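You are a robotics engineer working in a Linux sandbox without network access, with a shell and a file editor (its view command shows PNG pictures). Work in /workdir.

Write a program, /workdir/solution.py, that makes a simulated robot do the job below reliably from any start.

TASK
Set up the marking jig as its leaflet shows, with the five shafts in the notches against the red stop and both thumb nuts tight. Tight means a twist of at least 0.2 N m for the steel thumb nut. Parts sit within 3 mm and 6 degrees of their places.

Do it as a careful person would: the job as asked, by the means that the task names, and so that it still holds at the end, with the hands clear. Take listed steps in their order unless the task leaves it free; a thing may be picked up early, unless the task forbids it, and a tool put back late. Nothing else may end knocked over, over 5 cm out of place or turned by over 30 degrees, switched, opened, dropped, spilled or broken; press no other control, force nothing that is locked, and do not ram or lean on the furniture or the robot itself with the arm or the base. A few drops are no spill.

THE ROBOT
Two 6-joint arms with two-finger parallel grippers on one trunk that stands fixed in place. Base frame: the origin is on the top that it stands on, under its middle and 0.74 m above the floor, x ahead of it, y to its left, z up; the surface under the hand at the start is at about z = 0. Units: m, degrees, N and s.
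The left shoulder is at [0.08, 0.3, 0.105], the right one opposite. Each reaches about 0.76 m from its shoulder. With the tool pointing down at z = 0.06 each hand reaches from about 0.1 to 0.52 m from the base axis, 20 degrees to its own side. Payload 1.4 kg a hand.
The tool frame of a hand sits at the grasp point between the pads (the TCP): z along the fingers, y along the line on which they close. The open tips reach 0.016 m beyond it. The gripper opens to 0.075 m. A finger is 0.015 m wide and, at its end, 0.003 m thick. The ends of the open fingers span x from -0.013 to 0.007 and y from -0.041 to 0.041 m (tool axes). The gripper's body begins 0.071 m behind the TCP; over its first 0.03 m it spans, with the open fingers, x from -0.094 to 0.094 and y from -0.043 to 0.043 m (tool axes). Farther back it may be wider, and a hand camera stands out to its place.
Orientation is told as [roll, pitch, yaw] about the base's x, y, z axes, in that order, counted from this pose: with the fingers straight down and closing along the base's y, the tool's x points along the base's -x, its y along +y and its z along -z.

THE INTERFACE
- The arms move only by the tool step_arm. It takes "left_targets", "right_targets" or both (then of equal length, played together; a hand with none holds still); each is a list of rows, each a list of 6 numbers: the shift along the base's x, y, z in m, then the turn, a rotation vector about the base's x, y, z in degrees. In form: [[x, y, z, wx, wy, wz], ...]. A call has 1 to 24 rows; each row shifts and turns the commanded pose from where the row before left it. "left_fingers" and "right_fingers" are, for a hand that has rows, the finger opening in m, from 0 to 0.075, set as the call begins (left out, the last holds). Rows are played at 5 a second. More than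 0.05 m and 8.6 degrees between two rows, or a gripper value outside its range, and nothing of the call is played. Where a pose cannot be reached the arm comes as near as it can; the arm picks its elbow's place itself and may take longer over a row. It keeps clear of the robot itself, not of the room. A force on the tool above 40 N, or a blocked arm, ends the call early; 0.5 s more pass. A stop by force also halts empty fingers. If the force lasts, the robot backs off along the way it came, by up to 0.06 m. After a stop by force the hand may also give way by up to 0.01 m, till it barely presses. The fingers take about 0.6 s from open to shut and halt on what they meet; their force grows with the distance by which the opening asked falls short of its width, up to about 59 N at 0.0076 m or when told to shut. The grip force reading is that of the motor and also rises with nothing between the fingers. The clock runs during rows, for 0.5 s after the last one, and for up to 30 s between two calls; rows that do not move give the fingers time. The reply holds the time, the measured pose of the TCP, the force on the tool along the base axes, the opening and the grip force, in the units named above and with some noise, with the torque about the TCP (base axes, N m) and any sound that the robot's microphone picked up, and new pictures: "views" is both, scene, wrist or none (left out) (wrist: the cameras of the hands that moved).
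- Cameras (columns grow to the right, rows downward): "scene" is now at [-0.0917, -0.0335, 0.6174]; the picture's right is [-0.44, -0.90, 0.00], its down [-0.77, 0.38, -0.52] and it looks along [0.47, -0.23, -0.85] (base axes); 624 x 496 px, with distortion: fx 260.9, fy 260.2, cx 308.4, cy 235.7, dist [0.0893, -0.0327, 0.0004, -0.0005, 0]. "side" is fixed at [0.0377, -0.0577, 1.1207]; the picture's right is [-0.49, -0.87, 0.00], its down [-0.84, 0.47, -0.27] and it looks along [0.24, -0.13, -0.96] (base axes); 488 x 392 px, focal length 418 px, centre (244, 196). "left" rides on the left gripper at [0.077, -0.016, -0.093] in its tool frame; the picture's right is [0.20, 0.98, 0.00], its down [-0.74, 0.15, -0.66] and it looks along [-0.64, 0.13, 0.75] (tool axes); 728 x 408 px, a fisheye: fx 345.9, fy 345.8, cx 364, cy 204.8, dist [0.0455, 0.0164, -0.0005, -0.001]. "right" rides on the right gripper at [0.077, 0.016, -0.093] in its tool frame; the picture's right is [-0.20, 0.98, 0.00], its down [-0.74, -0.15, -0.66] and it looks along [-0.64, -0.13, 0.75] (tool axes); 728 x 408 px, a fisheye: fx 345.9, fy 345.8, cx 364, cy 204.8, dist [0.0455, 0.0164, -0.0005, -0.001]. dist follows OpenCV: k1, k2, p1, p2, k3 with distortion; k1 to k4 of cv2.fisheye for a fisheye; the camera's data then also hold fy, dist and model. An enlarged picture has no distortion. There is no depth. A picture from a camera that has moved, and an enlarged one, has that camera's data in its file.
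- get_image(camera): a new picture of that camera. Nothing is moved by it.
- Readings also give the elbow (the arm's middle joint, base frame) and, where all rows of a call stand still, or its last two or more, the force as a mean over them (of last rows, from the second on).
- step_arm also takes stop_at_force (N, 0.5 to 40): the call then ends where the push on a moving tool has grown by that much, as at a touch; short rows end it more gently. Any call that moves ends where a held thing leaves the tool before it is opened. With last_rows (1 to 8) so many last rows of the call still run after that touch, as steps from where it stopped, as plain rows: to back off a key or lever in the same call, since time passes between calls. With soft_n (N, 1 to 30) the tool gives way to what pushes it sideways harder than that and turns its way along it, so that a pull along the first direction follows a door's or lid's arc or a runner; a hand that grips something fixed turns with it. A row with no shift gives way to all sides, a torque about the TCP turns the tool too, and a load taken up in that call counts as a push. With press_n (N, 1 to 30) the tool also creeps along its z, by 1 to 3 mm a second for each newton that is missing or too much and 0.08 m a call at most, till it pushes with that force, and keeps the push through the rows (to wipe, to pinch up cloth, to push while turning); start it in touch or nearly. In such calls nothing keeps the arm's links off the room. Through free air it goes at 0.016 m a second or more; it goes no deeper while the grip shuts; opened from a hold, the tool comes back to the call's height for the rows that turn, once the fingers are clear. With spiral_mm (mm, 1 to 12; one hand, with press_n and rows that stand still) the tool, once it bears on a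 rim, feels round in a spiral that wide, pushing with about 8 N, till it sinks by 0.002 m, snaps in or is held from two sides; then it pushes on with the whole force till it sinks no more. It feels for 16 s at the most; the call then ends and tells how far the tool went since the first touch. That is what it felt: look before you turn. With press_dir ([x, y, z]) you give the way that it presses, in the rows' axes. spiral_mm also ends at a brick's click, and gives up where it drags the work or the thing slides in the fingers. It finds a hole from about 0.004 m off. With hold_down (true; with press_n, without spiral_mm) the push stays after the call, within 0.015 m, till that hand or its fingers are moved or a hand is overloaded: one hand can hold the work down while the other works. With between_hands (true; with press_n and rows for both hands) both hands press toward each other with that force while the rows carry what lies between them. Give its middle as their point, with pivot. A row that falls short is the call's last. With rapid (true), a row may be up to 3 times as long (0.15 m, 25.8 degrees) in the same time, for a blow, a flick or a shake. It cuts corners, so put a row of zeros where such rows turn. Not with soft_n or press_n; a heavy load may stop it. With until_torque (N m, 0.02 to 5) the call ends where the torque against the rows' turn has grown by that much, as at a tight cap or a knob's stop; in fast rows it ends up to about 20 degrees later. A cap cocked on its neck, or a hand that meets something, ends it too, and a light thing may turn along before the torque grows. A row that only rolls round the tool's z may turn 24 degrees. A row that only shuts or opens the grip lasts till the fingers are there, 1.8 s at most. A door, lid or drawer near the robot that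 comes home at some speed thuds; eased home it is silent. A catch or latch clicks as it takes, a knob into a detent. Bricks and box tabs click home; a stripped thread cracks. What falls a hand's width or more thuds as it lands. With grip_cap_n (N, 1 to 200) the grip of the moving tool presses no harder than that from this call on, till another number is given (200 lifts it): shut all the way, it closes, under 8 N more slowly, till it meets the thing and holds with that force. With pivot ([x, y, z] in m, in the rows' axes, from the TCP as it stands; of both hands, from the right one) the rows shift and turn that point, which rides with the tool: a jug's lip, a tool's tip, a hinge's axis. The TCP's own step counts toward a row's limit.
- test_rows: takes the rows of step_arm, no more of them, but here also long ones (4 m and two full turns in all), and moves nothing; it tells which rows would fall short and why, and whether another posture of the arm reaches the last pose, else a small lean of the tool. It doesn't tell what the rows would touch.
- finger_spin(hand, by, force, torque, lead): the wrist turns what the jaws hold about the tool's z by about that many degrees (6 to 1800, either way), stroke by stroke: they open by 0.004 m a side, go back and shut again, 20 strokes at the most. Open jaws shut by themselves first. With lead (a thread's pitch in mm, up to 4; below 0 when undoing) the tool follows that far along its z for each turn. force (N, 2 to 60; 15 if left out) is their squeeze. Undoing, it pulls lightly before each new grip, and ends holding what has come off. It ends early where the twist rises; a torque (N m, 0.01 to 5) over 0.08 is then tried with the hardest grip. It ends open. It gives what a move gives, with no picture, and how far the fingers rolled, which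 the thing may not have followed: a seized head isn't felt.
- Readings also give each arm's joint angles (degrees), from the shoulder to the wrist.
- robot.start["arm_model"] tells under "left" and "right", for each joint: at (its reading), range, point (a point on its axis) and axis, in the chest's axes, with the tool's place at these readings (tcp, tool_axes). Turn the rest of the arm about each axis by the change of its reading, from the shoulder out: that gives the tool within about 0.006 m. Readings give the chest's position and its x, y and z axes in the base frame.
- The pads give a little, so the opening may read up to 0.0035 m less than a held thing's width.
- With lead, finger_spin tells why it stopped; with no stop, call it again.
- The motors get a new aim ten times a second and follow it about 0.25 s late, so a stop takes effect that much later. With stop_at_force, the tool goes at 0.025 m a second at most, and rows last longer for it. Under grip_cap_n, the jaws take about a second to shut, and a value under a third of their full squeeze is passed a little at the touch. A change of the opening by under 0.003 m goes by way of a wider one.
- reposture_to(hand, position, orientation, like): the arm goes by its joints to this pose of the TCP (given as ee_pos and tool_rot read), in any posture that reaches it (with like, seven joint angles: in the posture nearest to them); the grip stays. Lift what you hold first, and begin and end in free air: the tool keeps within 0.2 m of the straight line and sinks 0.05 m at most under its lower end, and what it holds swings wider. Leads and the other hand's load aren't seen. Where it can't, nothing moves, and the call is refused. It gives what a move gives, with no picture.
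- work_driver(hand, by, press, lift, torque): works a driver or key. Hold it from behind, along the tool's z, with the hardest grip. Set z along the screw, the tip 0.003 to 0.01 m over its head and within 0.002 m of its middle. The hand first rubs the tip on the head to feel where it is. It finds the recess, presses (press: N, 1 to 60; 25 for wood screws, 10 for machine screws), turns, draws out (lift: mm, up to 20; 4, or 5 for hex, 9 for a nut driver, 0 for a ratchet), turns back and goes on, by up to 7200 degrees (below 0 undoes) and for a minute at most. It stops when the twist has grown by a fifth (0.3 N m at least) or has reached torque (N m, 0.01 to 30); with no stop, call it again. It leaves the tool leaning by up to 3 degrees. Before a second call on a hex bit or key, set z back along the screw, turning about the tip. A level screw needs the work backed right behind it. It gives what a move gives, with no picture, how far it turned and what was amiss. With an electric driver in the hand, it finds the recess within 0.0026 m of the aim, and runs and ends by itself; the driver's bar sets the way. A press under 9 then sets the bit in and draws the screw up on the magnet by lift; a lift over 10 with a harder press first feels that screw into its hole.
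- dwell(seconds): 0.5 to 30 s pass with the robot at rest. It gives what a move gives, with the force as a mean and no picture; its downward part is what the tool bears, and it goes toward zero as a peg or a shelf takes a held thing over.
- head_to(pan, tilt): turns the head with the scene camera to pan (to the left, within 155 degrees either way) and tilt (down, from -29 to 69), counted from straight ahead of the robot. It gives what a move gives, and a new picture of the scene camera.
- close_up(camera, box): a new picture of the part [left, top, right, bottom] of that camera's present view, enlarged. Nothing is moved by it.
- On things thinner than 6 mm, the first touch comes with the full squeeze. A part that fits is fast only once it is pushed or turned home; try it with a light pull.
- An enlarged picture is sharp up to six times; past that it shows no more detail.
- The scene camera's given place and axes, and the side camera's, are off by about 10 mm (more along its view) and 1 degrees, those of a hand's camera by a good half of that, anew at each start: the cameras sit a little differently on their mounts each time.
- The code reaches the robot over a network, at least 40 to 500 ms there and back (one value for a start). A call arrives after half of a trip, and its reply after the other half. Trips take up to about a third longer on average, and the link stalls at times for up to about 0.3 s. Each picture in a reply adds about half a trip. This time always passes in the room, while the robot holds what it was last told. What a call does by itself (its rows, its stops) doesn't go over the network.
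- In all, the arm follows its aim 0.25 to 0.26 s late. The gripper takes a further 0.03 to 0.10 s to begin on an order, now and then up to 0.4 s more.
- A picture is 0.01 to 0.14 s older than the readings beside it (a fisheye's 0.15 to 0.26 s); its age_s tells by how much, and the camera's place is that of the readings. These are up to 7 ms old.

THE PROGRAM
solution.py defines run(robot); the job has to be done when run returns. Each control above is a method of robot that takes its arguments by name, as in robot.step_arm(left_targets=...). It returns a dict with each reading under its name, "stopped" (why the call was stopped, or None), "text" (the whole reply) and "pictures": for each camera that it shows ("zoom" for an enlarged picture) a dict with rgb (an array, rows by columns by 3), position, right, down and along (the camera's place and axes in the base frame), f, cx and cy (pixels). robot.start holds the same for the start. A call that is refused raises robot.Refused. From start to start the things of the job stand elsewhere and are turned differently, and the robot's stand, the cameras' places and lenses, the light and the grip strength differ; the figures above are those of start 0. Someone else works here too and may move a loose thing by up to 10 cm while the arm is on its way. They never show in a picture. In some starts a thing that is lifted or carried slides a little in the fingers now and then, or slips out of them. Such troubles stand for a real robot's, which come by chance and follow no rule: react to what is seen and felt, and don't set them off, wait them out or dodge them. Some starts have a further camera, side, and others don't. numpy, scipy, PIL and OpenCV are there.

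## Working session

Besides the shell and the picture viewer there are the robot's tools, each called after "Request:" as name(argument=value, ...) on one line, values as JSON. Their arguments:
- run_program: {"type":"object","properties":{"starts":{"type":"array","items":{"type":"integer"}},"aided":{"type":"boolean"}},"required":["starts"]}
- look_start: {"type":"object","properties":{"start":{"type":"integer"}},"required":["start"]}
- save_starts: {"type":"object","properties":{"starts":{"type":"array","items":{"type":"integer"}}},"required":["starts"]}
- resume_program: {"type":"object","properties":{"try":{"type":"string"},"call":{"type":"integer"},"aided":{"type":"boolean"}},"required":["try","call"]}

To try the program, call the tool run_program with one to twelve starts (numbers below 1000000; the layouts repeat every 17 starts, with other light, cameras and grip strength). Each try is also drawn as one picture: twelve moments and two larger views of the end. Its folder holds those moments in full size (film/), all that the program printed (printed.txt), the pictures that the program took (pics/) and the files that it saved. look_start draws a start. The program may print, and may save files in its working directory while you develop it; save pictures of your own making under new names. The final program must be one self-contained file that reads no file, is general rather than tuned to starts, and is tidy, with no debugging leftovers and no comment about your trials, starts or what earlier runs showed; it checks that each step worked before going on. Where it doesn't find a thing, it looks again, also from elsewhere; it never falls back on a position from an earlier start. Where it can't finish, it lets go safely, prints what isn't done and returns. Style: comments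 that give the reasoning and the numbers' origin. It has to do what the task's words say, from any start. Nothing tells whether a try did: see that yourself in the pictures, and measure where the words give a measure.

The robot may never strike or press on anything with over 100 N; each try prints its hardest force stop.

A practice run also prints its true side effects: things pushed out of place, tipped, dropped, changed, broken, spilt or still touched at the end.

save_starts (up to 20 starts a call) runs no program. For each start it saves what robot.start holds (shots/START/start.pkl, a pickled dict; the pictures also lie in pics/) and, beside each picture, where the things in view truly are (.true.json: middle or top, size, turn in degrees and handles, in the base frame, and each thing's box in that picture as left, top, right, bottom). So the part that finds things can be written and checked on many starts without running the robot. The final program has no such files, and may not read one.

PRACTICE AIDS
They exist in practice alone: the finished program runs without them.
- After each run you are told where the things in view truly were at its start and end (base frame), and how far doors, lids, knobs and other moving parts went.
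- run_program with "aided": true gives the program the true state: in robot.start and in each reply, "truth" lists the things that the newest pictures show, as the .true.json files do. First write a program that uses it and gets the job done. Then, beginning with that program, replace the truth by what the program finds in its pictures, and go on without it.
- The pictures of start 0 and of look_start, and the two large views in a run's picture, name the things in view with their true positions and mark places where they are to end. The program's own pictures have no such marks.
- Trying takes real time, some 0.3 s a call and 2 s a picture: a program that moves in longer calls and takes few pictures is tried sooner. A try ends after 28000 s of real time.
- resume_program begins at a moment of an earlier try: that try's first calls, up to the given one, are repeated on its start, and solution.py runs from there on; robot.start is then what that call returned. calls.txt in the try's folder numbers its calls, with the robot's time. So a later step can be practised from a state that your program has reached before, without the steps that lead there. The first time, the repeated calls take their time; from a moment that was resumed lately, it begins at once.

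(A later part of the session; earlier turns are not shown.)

```bash
cd /workdir && cat head.txt src/a_geom.py src/b_shape.py src/c_shapes.py src/d_belief.py
```

```text
"""Sets up the marking jig as its leaflet shows.

The head finds every part by laying a model of its edges over enlarged pictures. For each seat
of the jig, in the leaflet's order, a planner then picks the part, the hand and the grip. The
hands' cameras guide the grasp and the fit, and check the result. Whatever goes wrong, the hands
are emptied, the bench is looked at anew, and the work goes on from what is seen.
"""
import collections
import contextlib
import functools
import itertools
from typing import NamedTuple

import cv2
import numpy as np
from scipy import ndimage
from scipy.spatial import ConvexHull
from scipy.spatial.transform import Rotation

MM = 0.001
DEG = np.pi / 180
X, Y, Z = np.eye(3)


# ---------------------------------------------------------------------------
# Poses: 4 x 4 matrices. A twist is a shift and a rotation vector in base axes,
# the turn taken about the pose's own origin, just as in a row of step_arm.
# ---------------------------------------------------------------------------

def unit(v):
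    return v / (np.linalg.norm(v, axis=-1, keepdims=True) + 1e-12)


def turn(vector):
    return cv2.Rodrigues(np.asarray(vector, float))[0]


def turn_vector(R):
    return Rotation.from_matrix(R).as_rotvec()


def turn_between(a, b):
    """The least rotation that takes the unit vector a to b."""
    axis = np.cross(a, b)
    if np.linalg.norm(axis) < 1e-9:
        axis = np.cross(a, X if abs(a[0]) < 0.9 else Y)
    return turn(unit(axis) * np.arccos(np.clip(a @ b, -1, 1)))


def pose(p=(0, 0, 0), R=np.eye(3)):
    T = np.eye(4)
    T[:3, :3], T[:3, 3] = R, p
    return T


def inverse(T):
    return pose(-T[:3, :3].T @ T[:3, 3], T[:3, :3].T)


def apply(T, points):
    """The points under one pose, or under each of a stack of poses."""
    if T.ndim > 2:
        return points @ T[..., :3, :3].swapaxes(-1, -2) + T[..., None, :3, 3]
    return points @ T[:3, :3].T + T[:3, 3]


def twisted(T, twist):
    return pose(T[:3, 3] + twist[:3], turn(twist[3:]) @ T[:3, :3])


def shifted(T, shift):
    T = T.copy()
    T[..., :3, 3] += shift
    return T


def turned(axis, angle):
    """Poses that turn about the x, y or z axis (0, 1, 2) by each angle."""
    T = np.tile(np.eye(4), (*np.shape(angle), 1, 1))
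    a, b = (axis + 1) % 3, (axis + 2) % 3
    T[..., a, a] = T[..., b, b] = np.cos(angle)
    T[..., b, a], T[..., a, b] = np.sin(angle), -np.sin(angle)
    return T


def twist_to(A, B):
    return np.r_[B[:3, 3] - A[:3, 3], turn_vector(B[:3, :3] @ A[:3, :3].T)]


def spread(shift, angle, axes=np.eye(3)):
    """Covariance of a twist from its deviations (mm, degrees) along the given axes."""
    sigma = np.r_[np.ones(3) * shift * MM, np.ones(3) * angle * DEG]
    A = np.kron(np.eye(2), axes)
    return A @ np.diag(sigma ** 2) @ A.T


def carry_over(R, lever):
    """Takes a twist in the axes R to base axes, and to a point that lies lever away."""
    A = np.kron(np.eye(2), R)
    A[:3, 3:] = np.cross(R.T, lever).T
    return A


# ---------------------------------------------------------------------------
# Shapes: convex solids (what hides and what is in the way) and the edges that
# a camera sees on them. Sizes are given in mm.
# ---------------------------------------------------------------------------

class Shape:
    FACES = 14    # every solid is padded to this many planes, so that they stack
    STEP = 1.5    # mm between two samples of an edge

    def __init__(self):
        self.planes = np.zeros((0, self.FACES, 4))
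        self.corners = []                 # of each solid
        self.points = np.zeros((0, 3))    # edge samples ...
        self.tangents = np.zeros((0, 3))  # ... and the way the edge runs there
        self.runs = np.zeros(0, int)      # ... and which edge it is
        self.barrels = []                 # upright cylinders: their outline depends on the view

    def solid(self, corners):
        corners = np.array(corners, float) * MM
        planes = ConvexHull(corners).equations
        planes = planes[np.unique(planes.round(6), axis=0, return_index=True)[1]]
        planes = planes[np.arange(self.FACES) % len(planes)]
        self.planes = np.concatenate([self.planes, planes[None]])
        self.corners.append(corners)
        return self

    def edge(self, points, tangents):
        self.runs = np.r_[self.runs, np.full(len(points), self.runs.max(initial=-1) + 1)]
        self.points = np.vstack([self.points, points * MM])
        self.tangents = np.vstack([self.tangents, tangents])
        return self

    def line(self, *path):
        for a, b in itertools.pairwise(np.array(path, float)):
            count = int(np.linalg.norm(b - a) / self.STEP + 0.37) or 1
            share = (np.arange(count)[:, None] + 0.5) / count
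            self.edge(a + share * (b - a), np.tile(unit(b - a), (count, 1)))
        return self

    def ring(self, x, y, z, radius):
        angle = np.linspace(0, 2 * np.pi, 12 + 4 * int(radius * 0.77), endpoint=False)
        out = np.c_[np.cos(angle), np.sin(angle), 0 * angle]
        for half in np.split(out, 2):
            self.edge([x, y, z] + radius * half, np.cross(Z, half))
        return self

    def block(self, xs, ys, zs):
        return self.solid(list(itertools.product(xs, ys, zs)))

    def prism(self, outline, y0, y1):
        """The edges of an x-z outline drawn out from y0 to y1."""
        for y in (y0, y1):
            self.line(*[(x, y, z) for x, z in outline + outline[:1]])
        for x, z in outline:
            self.line((x, y0, z), (x, y1, z))
        return self

    def box(self, length, width, z0, z1):
        x, y = length / 2, width / 2
        self.prism([(-x, z0), (x, z0), (x, z1), (-x, z1)], -y, y)
        return self.block((-x, x), (-y, y), (z0, z1))

    def rod(self, x, y, z0, z1, radius, bevels=(0, 0)):
        """An upright cylinder; a bevel of None leaves that end without an edge."""
        low, high = (bevel or 0 for bevel in bevels)
        self.barrels.append(np.array([x, y, z0 + low, z1 - high, radius]) * MM)
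        for z, bevel, inward in ((z0, bevels[0], 1), (z1, bevels[1], -1)):
            if bevel is not None:
                self.ring(x, y, z + inward * bevel, radius)
        angle = np.arange(12) * np.pi / 6
        return self.solid([(x + radius * np.cos(a), y + radius * np.sin(a), z)
                           for a in angle for z in (z0, z1)])

    def comb(self, length, y0, y1, z0, z1, notch):
        """A bar with five V notches, each as deep as it is half wide."""
        feet = [-length / 2, *NOTCHES, length / 2]
        outline = [(feet[-1], z0), (feet[0], z0), (feet[0], z1)]
        for x in NOTCHES:
            outline += [(x - notch, z1), (x, z1 - notch), (x + notch, z1)]
        self.prism(outline + [(feet[-1], z1)], y0, y1)
        for a, b in itertools.pairwise(feet):
            tooth = [(x, z) for x, z in outline[1:] + [(feet[-1], z1)] if a <= x <= b]
            self.solid([(x, y, z) for x, z in tooth + [(a, z0), (b, z0)] for y in (y0, y1)])
        return self

    def outline(self, eye):
        """Points, tangents and runs of all edges for a camera at eye (in the shape's frame)."""
        points, tangents, runs = [self.points], [self.tangents], [self.runs]
        for x, y, z0, z1, radius in self.barrels:
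            toward = unit(np.array([eye[0] - x, eye[1] - y, 0]))
            cosine = min(radius / (np.hypot(eye[0] - x, eye[1] - y) + 1e-9), 1)
            count = int((z1 - z0) / MM / self.STEP + 0.37) or 1
            heights = z0 + (np.arange(count)[:, None] + 0.5) / count * (z1 - z0)
            for side in (-1, 1):
                out = cosine * toward + side * np.sqrt(1 - cosine ** 2) * np.array([-toward[1], toward[0], 0])
                points.append([x, y, 0] + radius * out + heights * Z)
                tangents.append(np.tile(Z, (count, 1)))
                runs.append(np.full(count, runs[-1].max(initial=-1) + 1))
        return np.vstack(points), np.vstack(tangents), np.concatenate(runs)

    def hull(self):
        return np.vstack(self.corners)

    def reach(self):
        return np.linalg.norm(self.hull, axis=1).max()

    def core(self):
        """A few points well inside it, its middle among them."""
        low, high = self.hull.min(0), self.hull.max(0)
        grid = low + (high - low) * np.array(list(itertools.product((0.15, 0.3, 0.5, 0.7, 0.85), repeat=3)))
        grid = grid[self.distance(grid) < 0]
        chosen = [np.linalg.norm(grid - grid.mean(0), axis=1).argmin()]
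        for _ in range(8):
            chosen.append(np.linalg.norm(grid[:, None] - grid[chosen], axis=2).min(1).argmax())
        return grid[chosen]

    @functools.cache
    def skin(self, step):
        """The corners, and points about step apart all over the surface."""
        points = []
        for corners in self.corners:
            for triangle in corners[ConvexHull(corners).simplices]:
                count = int(np.ptp(triangle, axis=0).max() / step) + 1
                i, j = np.triu_indices(count + 1)
                points.append(np.c_[i, j - i, count - j] / count @ triangle)
        points = np.vstack(points)
        return np.vstack([self.hull, points[np.unique(np.rint(points / step), axis=0, return_index=True)[1]]])

    def distance(self, points):
        """How far points (in the shape's frame) are from it; below 0 inside."""
        return (self.planes[:, :, :3] @ points.T + self.planes[:, :, 3:]).max(1).min(0)

    def hides(self, eye, points, skin=0.25 * MM):
        """Whether the sight lines from eye to points pass through it, deeper than skin."""
        normals = self.planes[:, :, :3]
        start = (normals @ eye + self.planes[:, :, 3] + skin)[:, :, None]
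        slope = normals @ (points - eye).T + 1e-12
        crossing = -start / slope
        enters = np.where(slope < 0, crossing, 0).max(1)
        leaves = np.where(slope > 0, crossing, 1).min(1)
        return (enters < leaves).any(0)


NOTCHES = (-64, -32, 0, 32, 64)


# The sizes were measured by laying these models over enlarged pictures.
HOLES = [(-45, 53), (45, 53)]
STUDS = [(-104, -5), (104, -5)]
PIN_ROWS = (19, -29)
BOARD_HOLES = list(itertools.product((-58, 58), (-28, 28)))
PLATE_TOP, STUD_TOP = 16, 66


def plate_shape():
    shape = Shape().box(244, 134, 2.2, PLATE_TOP)
    for x, y in HOLES:
        shape.ring(x, y, PLATE_TOP, 6).ring(x, y, PLATE_TOP, 4.1)
    for x, y in itertools.product((-81, 81), PIN_ROWS):
        shape.rod(x, y, PLATE_TOP, 28.5, 3, (None, 1.5))
    for x, y in STUDS:
        shape.rod(x, y, PLATE_TOP, STUD_TOP, 3.9, (None, 1.3))
    return shape


def board_shape():
    """It has holes for the dowels at one end and pegs at the other; room is left for pegs at both."""
    shape = Shape().box(168, 104, 0.7, 14)
    for y in (-28, 28):
        shape.rod(0, y, 14, 21.5, 3.4, (None, 0))
    for x, y in BOARD_HOLES:
        shape.block((x - 2.5, x + 2.5), (y - 2.5, y + 2.5), (14, 21))
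    return shape


def leaflet_shape():
    """An A3 sheet that leans back by 30 degrees from its lower edge, with a frame printed 8.4 mm inside."""
    section = [(0, 0), (0, 2), (148, 259), (152, 257), (152, 0)]
    shape = Shape().solid([(x, y, z) for x, z in section for y in (-210, 210)])
    for inset in (0, 8.4):
        corners = [(297, 210 - inset), (inset, 210 - inset), (inset, inset - 210), (297, inset - 210)]
        shape.line(*[(0.5 * up, y, 2.1 + 0.866 * up) for up, y in corners])
    return shape


@functools.cache
def fingers_shape(opening):
    """Two pointed wedges, so many mm apart. Their far sides (-x) flare out toward the motor.

    Each section gives z, the x of the far side and the thickness, as seen and as felt against a stud.
    """
    sections = [(15.8, -4.3, 2.8), (1.7, -16.6, 5.3), (-11.4, -30, 7.6), (-42, -66, 20.4), (-50, -92, 23.2),
                (-62, -94, 25)]
    seen = [(-16.6, 0, 1.7), (-4.3, 0, 15.6), (6.6, 0, 15.8), (6.6, 2.8, 15.8), (6.7, 7.6, -11.4),
            (6.8, 22.8, -47.8)]
    shape = Shape()
    for side in (-1, 1):
        shape.line(*[(x, side * (y + opening / 2), z) for x, y, z in seen])
        for pair in itertools.pairwise(sections):
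            shape.solid([(x, side * (y + opening / 2), z) for z, far, thick in pair
                         for x, y in itertools.product((far, 6.7), (0, thick))])
    return shape


class Seat(NamedTuple):
    kind: str
    place: tuple     # of the part's middle in the plate's frame, in mm
    travel: float    # how many mm the part goes straight down after it first meets the jig

    @property
    def T(self):
        return pose(np.array(self.place) * MM) @ turned(0, np.pi / 2 * (self.kind == "shaft"))


SEATS = [    # in the order of the leaflet's steps 2 to 8; step 1, the plate, is in place
    *[Seat("dowel", (x, y, 22), 11) for x, y in HOLES],
    Seat("stop", (0, 53, 30), 23),
    *[Seat("rail", (0, y, 27), 13) for y in PIN_ROWS],
    *[Seat("sleeve", (x, y, 31.5), 50) for x, y in STUDS],
    *[Seat("shaft", (x, -4.2, 39.8), 5) for x in NOTCHES],
    Seat("bar", (0, -5, 51.3), 19),
    *[Seat("nut", (x, y, 66.8), 7) for x, y in STUDS],
]

SHAPES = {
    "plate": plate_shape(),
    "board": board_shape(),
    "rack": Shape().box(168, 78, 0.7, 4).comb(168, 30, 38, 4, 17.5, 6).comb(168, -38, -30, 4, 17.5, 6),
    "stop": Shape().box(160, 15, -14, 14),
    "rail": Shape().comb(180, -8, 8, -11, 11, 7).ring(-81, 0, 11, 4.2).ring(81, 0, 11, 4.2),
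    "bar": Shape().box(232, 20.1, -4, 5.5).block((-80, 80), (-8, 8), (-6, -4)),    # a pad bears on the shafts
    "shaft": Shape().rod(0, 0, -50, 50, 6, (1, 1)),
    "dowel": Shape().rod(0, 0, -16.4, 16.4, 4, (0.4, 0.4)),    # 34 long, but its ends are domed
    "sleeve": Shape().rod(0, 0, -15.5, 15.5, 9, (0.4, 0.4)),
    "nut": Shape().rod(0, 0, -1.5, 9.5, 12.8).rod(0, 0, -9.5, -1.5, 7.5),
    "leaflet": leaflet_shape(),
    # The robot's own parts, rounded up.
    "palm": Shape().block((-96, 8), (-45, 45), (-200, -62)),
    "camera": Shape().block((8, 96), (-42, 42), (-125, -69)),
    "wrist": Shape().block((-104, 16), (-55, 55), (-290, -200)),
    "elbow": Shape().block((-50, 50), (-50, 50), (-50, 50)),
    "foot": Shape().block((-38, 38), (-104, 104), (0, 2)),
    "turret": Shape().block((-42, 48), (-36, 36), (0, 136)),
    # What the robot keeps its hand out of, around its turret and foot; test_rows tells where.
    "sweep": Shape().rod(0, 0, 0, 136, 70).solid(
        [(x, side * y, z) for x in (-44, 44) for side in (-1, 1) for y, z in ((110, 0), (110, 20), (70, 70))]),
    "upper arm": Shape().block((-32, 32), (-36, 36), (-30, 300)),
    "mast": Shape().rod(12, 0, 0, 25, 54).solid(
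        [(x + dx, y, z) for x, z in ((10, 25), (-90, 450)) for dx in (-32, 32) for y in (-32, 32)]),
}
for end, face in itertools.product((-1, 1), repeat=2):
    SHAPES["stop"].ring(45 * end, 0, 14 * face, 4.5)
    SHAPES["bar"].ring(104 * end, 0, 1 + 5 * face, 5)
for face in (-1, 1):
    SHAPES["sleeve"].ring(0, 0, 15.5 * face, 4.6)
    SHAPES["nut"].ring(0, 0, 9.5 * face, 5)


# ---------------------------------------------------------------------------
# Belief: one Kalman filter over the poses of all things and over the errors of
# the head and the arms. A picture tells where a thing is from a camera; the
# filter shares that out, so every look also calibrates the arm that took it.
# ---------------------------------------------------------------------------

class Belief:
    SIZE = 240    # room for two arms, the head and some thirty things

    def __init__(self):
        self.P = np.zeros((self.SIZE, self.SIZE))
        self.members = []

    def enrol(self, member, doubt):
        """Gives member this covariance, and no ties to what was known before."""
        if member not in self.members:
            taken = [i for other in self.members for i in other.slots]
            member.slots = np.setdiff1d(np.arange(self.SIZE), taken)[:len(doubt)]
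            self.members.append(member)
        self.P[member.slots] = self.P[:, member.slots] = 0
        self.loosen(member, doubt)

    def drop(self, member):
        self.members.remove(member)

    def loosen(self, member, doubt):
        self.P[np.ix_(member.slots, member.slots)] += doubt

    def rehang(self, body, parent, doubt):
        """From now on body rides on parent (None: the bench), give or take doubt (base axes)."""
        T, motion = body.T, body.motion(body.at)
        if parent:
            motion = motion - parent.motion(body.at)
        if parent is not body.parent:
            body.verdicts = []
        body.parent, body.T = parent, T
        into = carry_over(body.frame[:3, :3].T, np.zeros(3))
        change = np.eye(self.SIZE)
        change[body.slots] = into @ motion
        self.P = change @ self.P @ change.T
        self.loosen(body, into @ doubt @ into.T)

    def between(self, body, carrier):
        """The covariance of body's pose as carrier has it."""
        link = body.motion(body.at) - carrier.motion(body.at)
        return link @ self.P @ link.T

    def learn(self, body, carrier, twist, before, after):
        """Takes in that body lies twist off, with its covariance down from before to after."""
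        link = body.motion(body.at) - carrier.motion(body.at)
        gain = self.P @ link.T @ np.linalg.inv(before)
        self.P -= gain @ (before - after) @ gain.T
        self.P = (self.P + self.P.T) / 2
        change = gain @ twist
        for member in self.members:
            member.nudge(change[member.slots])


class Body:
    """A thing with a shape. It stands on the bench or rides on a parent: a hand or another body."""

    def __init__(self, kind, T, parent=None):
        self.kind, self.shape, self.parent = kind, SHAPES[kind], parent
        self.T, self.slots = T, None
        self.seat = None      # the seat in the jig in which it has been seen to sit
        self.verdicts = []    # for each look since it came to lie here, how well each way of lying fitted

    @property
    def frame(self):
        return self.parent.T if self.parent else np.eye(4)

    @property
    def T(self):
        return self.frame @ self.local

    @T.setter
    def T(self, T):
        self.local = inverse(self.frame) @ T

    @property
    def at(self):
        return self.T[:3, 3]

    def nudge(self, change):
        self.local = twisted(self.local, change)

    def motion(self, point):
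        """The twist that each of the filter's numbers gives to this body, taken at point."""
        motion = self.parent.motion(point) if self.parent else np.zeros((6, Belief.SIZE))
        motion[:, self.slots] += carry_over(self.frame[:3, :3], point - self.at)
        return motion


class Solid(NamedTuple):
    """A part of the robot: it hides things and is in the way, but is not looked for."""
    shape: Shape
    T: np.ndarray


class Carrier:
    """What a camera rides on. update() sets its true pose T, and the basis: how T moves with its errors."""

    def __init__(self, belief, sigmas):
        self.belief, self.errors = belief, np.zeros(len(sigmas))
        self.T, self.basis = np.eye(4), np.zeros((6, len(sigmas)))
        belief.enrol(self, np.diag(np.square(sigmas)))

    def update(self):
        raise NotImplementedError

    def nudge(self, change):
        self.errors += change
        self.update()

    def motion(self, point):
        motion = np.zeros((6, Belief.SIZE))
        motion[:, self.slots] = carry_over(np.eye(3), point - self.T[:3, 3]) @ self.basis
        return motion

    def forget(self, share, sigmas):
        """The last errors (as many as sigmas) belong to one posture: a move loses a share of them."""
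        slots, kept = self.slots[-len(sigmas):], np.sqrt(1 - share)
        self.errors[-len(sigmas):] *= kept
        self.belief.P[slots] *= kept
        self.belief.P[:, slots] *= kept
        self.belief.P[slots, slots] += share * np.square(sigmas)
```

```bash
cd /workdir && cat src/f_arm.py src/g_rig.py
```

```text
# ---------------------------------------------------------------------------
# The arm's links, from robot.start["arm_model"]. Both arms are alike but for the
# signs of their readings; here the joints are: swivel, shoulder, elbow, wrist
# pitch, wrist sideways and roll. All is written for stacks of postures.
# ---------------------------------------------------------------------------

DOWN = np.diag([-1.0, 1, -1, 1])    # the tool's axes at roll, pitch, yaw = 0
SHOULDER = np.array([0.020, 0, 0.105])
UPPER_ARM, FOREARM, CRANK = 0.264, np.hypot(0.245, 0.060), np.arctan2(0.060, 0.245)
WRIST_DROP = 0.074                  # from the pitch axis to where the last two axes meet
WRIST = np.array([-0.044, 0, -0.1663])    # that point in the tool's frame: the fingers are cranked
# The joints' ranges. The elbow is kept 26 degrees from straight and the wrist 6 from its stop: at
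# full stretch, a few millimetres of error in the reach come to several degrees in these two.
LOWEST = np.array([-145, -70, 40, -84, -80, -117]) * DEG
HIGHEST = np.array([145, 118, 175, 84, 80, 117]) * DEG


class Arm:
    def __init__(self, side):
        self.base = np.array([0.06, 0.3 * side, 0])

    def links(self, q):
        """The poses of the six joints and of the tool."""
        q = np.moveaxis(q, -1, 0)
        joints = [pose(self.base) @ turned(2, q[0])]
        for offset, axis, angle in ((SHOULDER, 1, q[1]), (UPPER_ARM * Z, 1, q[2] - CRANK),
                                    (FOREARM * Z, 1, q[3] + CRANK - np.pi),
                                    (-WRIST_DROP * Z, 0, q[4]), (0 * Z, 2, q[5])):
            joints.append(joints[-1] @ pose(offset) @ turned(axis, angle))
        return joints + [joints[-1] @ DOWN @ pose(-WRIST)]

    def tool(self, q):
        return self.links(q)[-1]

    def joints(self, T):
        """The posture that puts the tool at T; out of reach, the elbow comes out straight."""
        wrist = T[..., :3, :3] @ WRIST + T[..., :3, 3] - self.base
        swivel = np.arctan2(wrist[..., 1], wrist[..., 0])
        R = turned(2, -swivel) @ T @ DOWN
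        pitch, roll = np.arctan2(R[..., 0, 2], R[..., 2, 2]), np.arctan2(R[..., 1, 0], R[..., 1, 1])
        out = np.hypot(wrist[..., 0], wrist[..., 1]) + WRIST_DROP * np.sin(pitch) - SHOULDER[0]
        up = wrist[..., 2] + WRIST_DROP * np.cos(pitch) - SHOULDER[2]
        cosine = (out ** 2 + up ** 2 - UPPER_ARM ** 2 - FOREARM ** 2) / (2 * UPPER_ARM * FOREARM)
        bend = np.arccos(np.clip(cosine, -1, 1))
        shoulder = np.arctan2(out, up) - np.arctan2(FOREARM * np.sin(bend), UPPER_ARM + FOREARM * np.cos(bend))
        return np.stack([swivel, shoulder, bend + CRANK, pitch - shoulder - bend - CRANK + np.pi,
                         np.arcsin(np.clip(-R[..., 1, 2], -1, 1)), roll], axis=-1)

    def jacobian(self, q):
        *joints, tool = self.links(q)
        axes = np.array([T[:3, axis] for T, axis in zip(joints, (2, 1, 1, 1, 0, 2))])
        return np.c_[np.cross(axes, tool[:3, 3] - np.array(joints)[:, :3, 3]), axes].T


# ---------------------------------------------------------------------------
# The robot: its head and its two hands.
# ---------------------------------------------------------------------------

class Trouble(Exception):
    """A step did not go as it should."""


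class Head(Carrier):
    def __init__(self, rig):
        # The task gives 10 mm, more along the view, and 1 degree.
        super().__init__(rig.belief, np.r_[np.array([10, 10, 20]) * MM, np.ones(3) * DEG])
        self.rig, self.read = rig, np.eye(4)

    def update(self):
        self.basis = carry_over(self.read[:3, :3], np.zeros(3))
        self.T = twisted(self.read, self.basis @ self.errors)

    def overview(self, pan):
        """The bench in ten pictures, each enlarged some four times."""
        whole = self.rig.call("head_to", pan=pan, tilt=60)["pictures"]["scene"]
        self.read = camera_pose(whole)
        self.update()
        # From 22 degrees above the line of sight (the leaflet) to 27 below (the mast's foot).
        rows = np.linspace(*whole["cy"] + whole["f"] * np.tan(np.array([-22, 27]) * DEG), 3)
        columns = np.linspace(0, whole["rgb"].shape[1], 6)
        tiles = []
        for (top, bottom), (left, right) in itertools.product(*map(itertools.pairwise, (rows, columns))):
            box = [max(left - 8, 0), top - 6, min(right + 8, columns[-1]), bottom + 6]
            tiles.append(self.rig.close_up("scene", box))
        return Overview(tiles, self, inverse(self.read))


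class Hand(Carrier):
    # The readings come from the motors, and the tool truly lies elsewhere. Pictures of fixed things
    # from many postures are met to 0.5 mm by errors of these sizes: the joints' offsets, their sag
    # under gravity, the place and tilt of the arm's base, and a rest that changes with the posture.
    SLACK = np.r_[np.full(3, 0.8 * MM), np.full(3, 0.15 * DEG)]
    SIGMAS = np.r_[np.array([1.0, 1.2, 1.2, 3, 2.2, 2.4, 0.4, 0.4, 0.5, 0.5]) * DEG,
                   np.array([9, 9, 5]) * MM, DEG, DEG, SLACK]
    LEVERS = np.array([0.4, 0.25, 0.1, 0.1])    # the usual levers of gravity, joints two to five
    # Friction stops each joint about this far short of its aim: half of what it loses when it turns back.
    LAG = np.array([0.09, 0.2, 0.16, 0.13, 0.12, 0.12]) * DEG
    SPRING = 0.4 / MM                           # N with which the tool pushes for the way by which it is held up
    BOX = [114, 0, 614, 408]                    # the part of the fisheye's picture around the fingers

    def __init__(self, rig, name, side):
        super().__init__(rig.belief, self.SIGMAS)
        self.rig, self.name, self.arm = rig, name, Arm(side)
        self.q = self.stand = self.width = None
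        self.lag = np.zeros(6)        # how far each joint is behind its aim
        self.strain = np.zeros(6)     # how far the rows have run ahead of the tool since it last went freely
        self.nominal = None           # the camera's pose in the tool's frame, as given ...
        self.mount = None             # ... and as it truly is
        self.held = None

    def take(self, reply):
        R = Rotation.from_euler("xyz", reply[self.name + "_tool_rot"], degrees=True).as_matrix()
        self.width = reply[self.name + "_grip_width"]
        self.arrive(pose(reply[self.name + "_ee_pos"], R) @ DOWN)

    def arrive(self, read):
        q = self.arm.joints(read)
        if self.q is not None:
            self.forget(1 - np.exp(-np.linalg.norm(q - self.q) / (30 * DEG)), self.SLACK)
            # The farther a joint went, the surer it is to trail by the usual amount.
            moved = q - self.q
            sure = np.minimum(np.abs(moved) / (2 * DEG), 1)
            reckoned = (self.lag - moved).clip(-2 * self.LAG, 2 * self.LAG)
            self.lag = (1 - sure) * reckoned + sure * self.LAG * np.sign(moved)
        self.q = q
        self.update()

    def update(self):
        base = pose(self.arm.base)
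        self.stand = twisted(base, np.r_[self.errors[10:15], 0]) @ inverse(base)
        self.T, joints = self.tool(self.q), self.arm.jacobian(self.q + self.errors[:6])
        tilts = carry_over(np.eye(3), self.T[:3, 3] - self.arm.base)[:, :5]
        self.basis = np.c_[joints, joints[:, 1:5] * self.loads(self.q), tilts, np.eye(6)]

    def loads(self, q):
        return -self.arm.jacobian(q)[2, 1:5] / self.LEVERS

    def tool(self, q):
        """Where the tool truly is when the joints read q."""
        bent = q + self.errors[:6] + np.r_[0, self.errors[6:10] * self.loads(q), 0]
        return twisted(self.stand @ self.arm.tool(bent), self.errors[15:])

    def posture(self, T):
        """About what the joints read with the tool truly at T, or at each of a stack."""
        return self.arm.joints(inverse(self.stand) @ T) - self.errors[:6]

    def aim(self, T):
        """Just what the joints read with the tool truly at T."""
        q = rough = self.posture(T)
        for _ in range(3):
            q = q + rough - self.posture(self.tool(q))
        return q

    def leeway(self, T):
        """How far each joint is from an end of its range, as it reads and as it truly stands."""
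        q = np.array([self.posture(T), self.arm.joints(T)])
        return np.minimum(q - LOWEST, HIGHEST - q).min(0)

    @property
    def solids(self):
        return [Solid(fingers_shape(round(self.width / MM)), self.T), Solid(SHAPES["palm"], self.T)]

    @property
    def trunk(self):
        """What stands on the bench of this arm, and its upper arm."""
        turret, upper = self.stand @ np.array(self.arm.links(self.q)[:2])
        return [Solid(SHAPES["foot"], self.stand @ pose(self.arm.base)),
                Solid(SHAPES["turret"], turret), Solid(SHAPES["upper arm"], upper)]

    def rows(self, path, pace=1.0):
        """The rows that lead the readings from here through the postures of path.

        A row goes 40 mm and 7 degrees at most, times pace. A joint that is to move is
        given its lag on top, so that it moves as far as it should.
        """
        postures = [self.q]
        for q in path:
            start = postures[-1]
            probes = self.arm.tool(np.linspace(start, q, 9))
            steps = np.array([twist_to(a, b) for a, b in itertools.pairwise(probes)]).reshape(8, 2, 3)
            count = 8 * (np.linalg.norm(steps, axis=2) / [40 * MM, 7 * DEG]).max() / pace
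            postures += list(np.linspace(start, q, int(count) + 2)[1:])
        aims, lead = [self.q + self.lag], self.lag
        for a, b in itertools.pairwise(postures):
            lead = lead + (self.LAG * np.sign(b - a) - lead) * np.minimum(np.abs(b - a) / (0.15 * DEG), 1)
            aims.append(b + lead)
        self.lag = aims[-1] - self.q
        return [(twist_to(a, b) / ROW).tolist() for a, b in itertools.pairwise(self.arm.tool(np.array(aims)))]

    def line(self, T):
        """The postures on the straight way to the true pose T."""
        start = self.arm.tool(self.q)
        twist = twist_to(start, self.arm.tool(self.aim(T)))
        count = int(max(np.linalg.norm(twist[:3]) / (12 * MM), np.linalg.norm(twist[3:]) / (6 * DEG))) + 1
        return [self.arm.joints(twisted(start, twist * (k + 1) / count)) for k in range(count)]

    def play(self, rows, opening=None, **options):
        start = self.arm.tool(self.q)
        strain, self.strain = self.strain, np.zeros(6)
        reply = self.rig.play({self: rows}, opening, **options)
        if not reply["stopped"]:    # a stop takes the aim back to the tool
            self.strain = strain + np.sum(rows, 0) * ROW - twist_to(start, self.arm.tool(self.q))
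            if "press_n" in options:
                self.strain[2] = -reply[self.name + "_ft_force"][2] / self.SPRING
        return reply

    def relax(self):
        """Takes the aim back to where the tool has been held up, so that it does not spring on when freed."""
        count = int(max(np.abs(self.strain) / np.repeat([10 * MM, 3 * DEG], 3)))
        if count:
            self.play([(-self.strain / ROW / count).tolist()] * count + [STILL])

    def slide(self, T, pace=1.0, **options):
        """Straight to T. The last row lets the arm come to rest."""
        return self.play(self.rows(self.line(T), pace) + [STILL], **options)

    def settle(self, T, within):
        """Straight to T, and on until the readings agree. A degree counts as 1.5 mm."""
        for _ in range(3):
            off = twist_to(self.T, T)
            if max(np.linalg.norm(off[:3]), np.linalg.norm(off[3:]) / DEG * 1.5 * MM) < within:
                return
            self.slide(T)
        if np.linalg.norm(self.T[:3, 3] - T[:3, 3]) > within + 6 * MM:
            raise Trouble(f"the {self.name} hand is held up")

    def reposture(self, q):
        """Lets the robot find its own way to posture q."""
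        T = self.arm.tool(q) @ DOWN
        self.rig.call("reposture_to", hand=self.name, position=T[:3, 3].tolist(),
                      orientation=Rotation.from_matrix(T[:3, :3]).as_euler("xyz", degrees=True).tolist(),
                      like=list(self.rig.robot.start[self.name + "_joint angles"]))

    def grip(self, opening, **options):
        return self.play([STILL] * 3, opening, **options)

    def picture(self):
        picture = self.rig.close_up(self.name, self.BOX)
        if self.nominal is None:
            self.nominal = self.mount = inverse(self.arm.tool(self.q)) @ camera_pose(picture)
        self.arrive(camera_pose(picture) @ inverse(self.nominal))
        return picture

    def view(self):
        return View(self.picture(), self, self.mount)

    def calibrate(self):
        """Finds how the camera truly sits, from the outline of the fingers at two openings."""
        # The task gives a good half of 10 mm and 1 degree, more along the view.
        fingers, doubt = np.eye(4), spread((5.5, 4.5, 6.5), 0.4)
        for opening in (WIDE, 0.04):
            self.grip(opening)
            view = View(self.picture(), Solid(None, np.eye(4)), self.nominal)
            seen = view.locate(fingers_shape(round(self.width / MM, 1)), fingers, doubt, [])
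            if seen.support < 0.7:
                return False
            fingers, doubt = seen.T, seen.doubt
        self.mount = inverse(fingers) @ self.nominal
        return True


ROW = np.repeat([1, DEG], 3)    # a row's units
STILL = [0.0] * 6
WIDE = 0.075


class Rig:
    def __init__(self, robot):
        self.robot, self.belief = robot, Belief()
        self.head, self.hands = Head(self), [Hand(self, "left", 1), Hand(self, "right", -1)]
        for hand in self.hands:
            hand.take(robot.start)

    def call(self, control, **arguments):
        try:
            reply = getattr(self.robot, control)(**arguments)
        except self.robot.Refused as refusal:
            raise Trouble(f"{control} was refused: {refusal}") from None
        for hand in self.hands:
            hand.take(reply)
        return reply

    def close_up(self, camera, box):
        return self.robot.close_up(camera=camera, box=[round(edge) for edge in box])["pictures"]["zoom"]

    def play(self, rows, opening=None, **options):
        """Plays each hand's rows, 24 to a call. A stop that was not asked for is Trouble."""
        count, reply = max(map(len, rows.values())), None
        for first in range(0, count, 24):
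            arguments = dict(options)
            for hand, own in rows.items():
                arguments[hand.name + "_targets"] = (own + [STILL] * (count - len(own)))[first:first + 24]
                if opening is not None:
                    arguments[hand.name + "_fingers"] = float(np.clip(opening, 0, WIDE))
            reply = self.call("step_arm", **arguments)
            if reply["stopped"]:
                if not options:
                    raise Trouble(f"the move was stopped: {reply['stopped']}")
                break
        return reply
```

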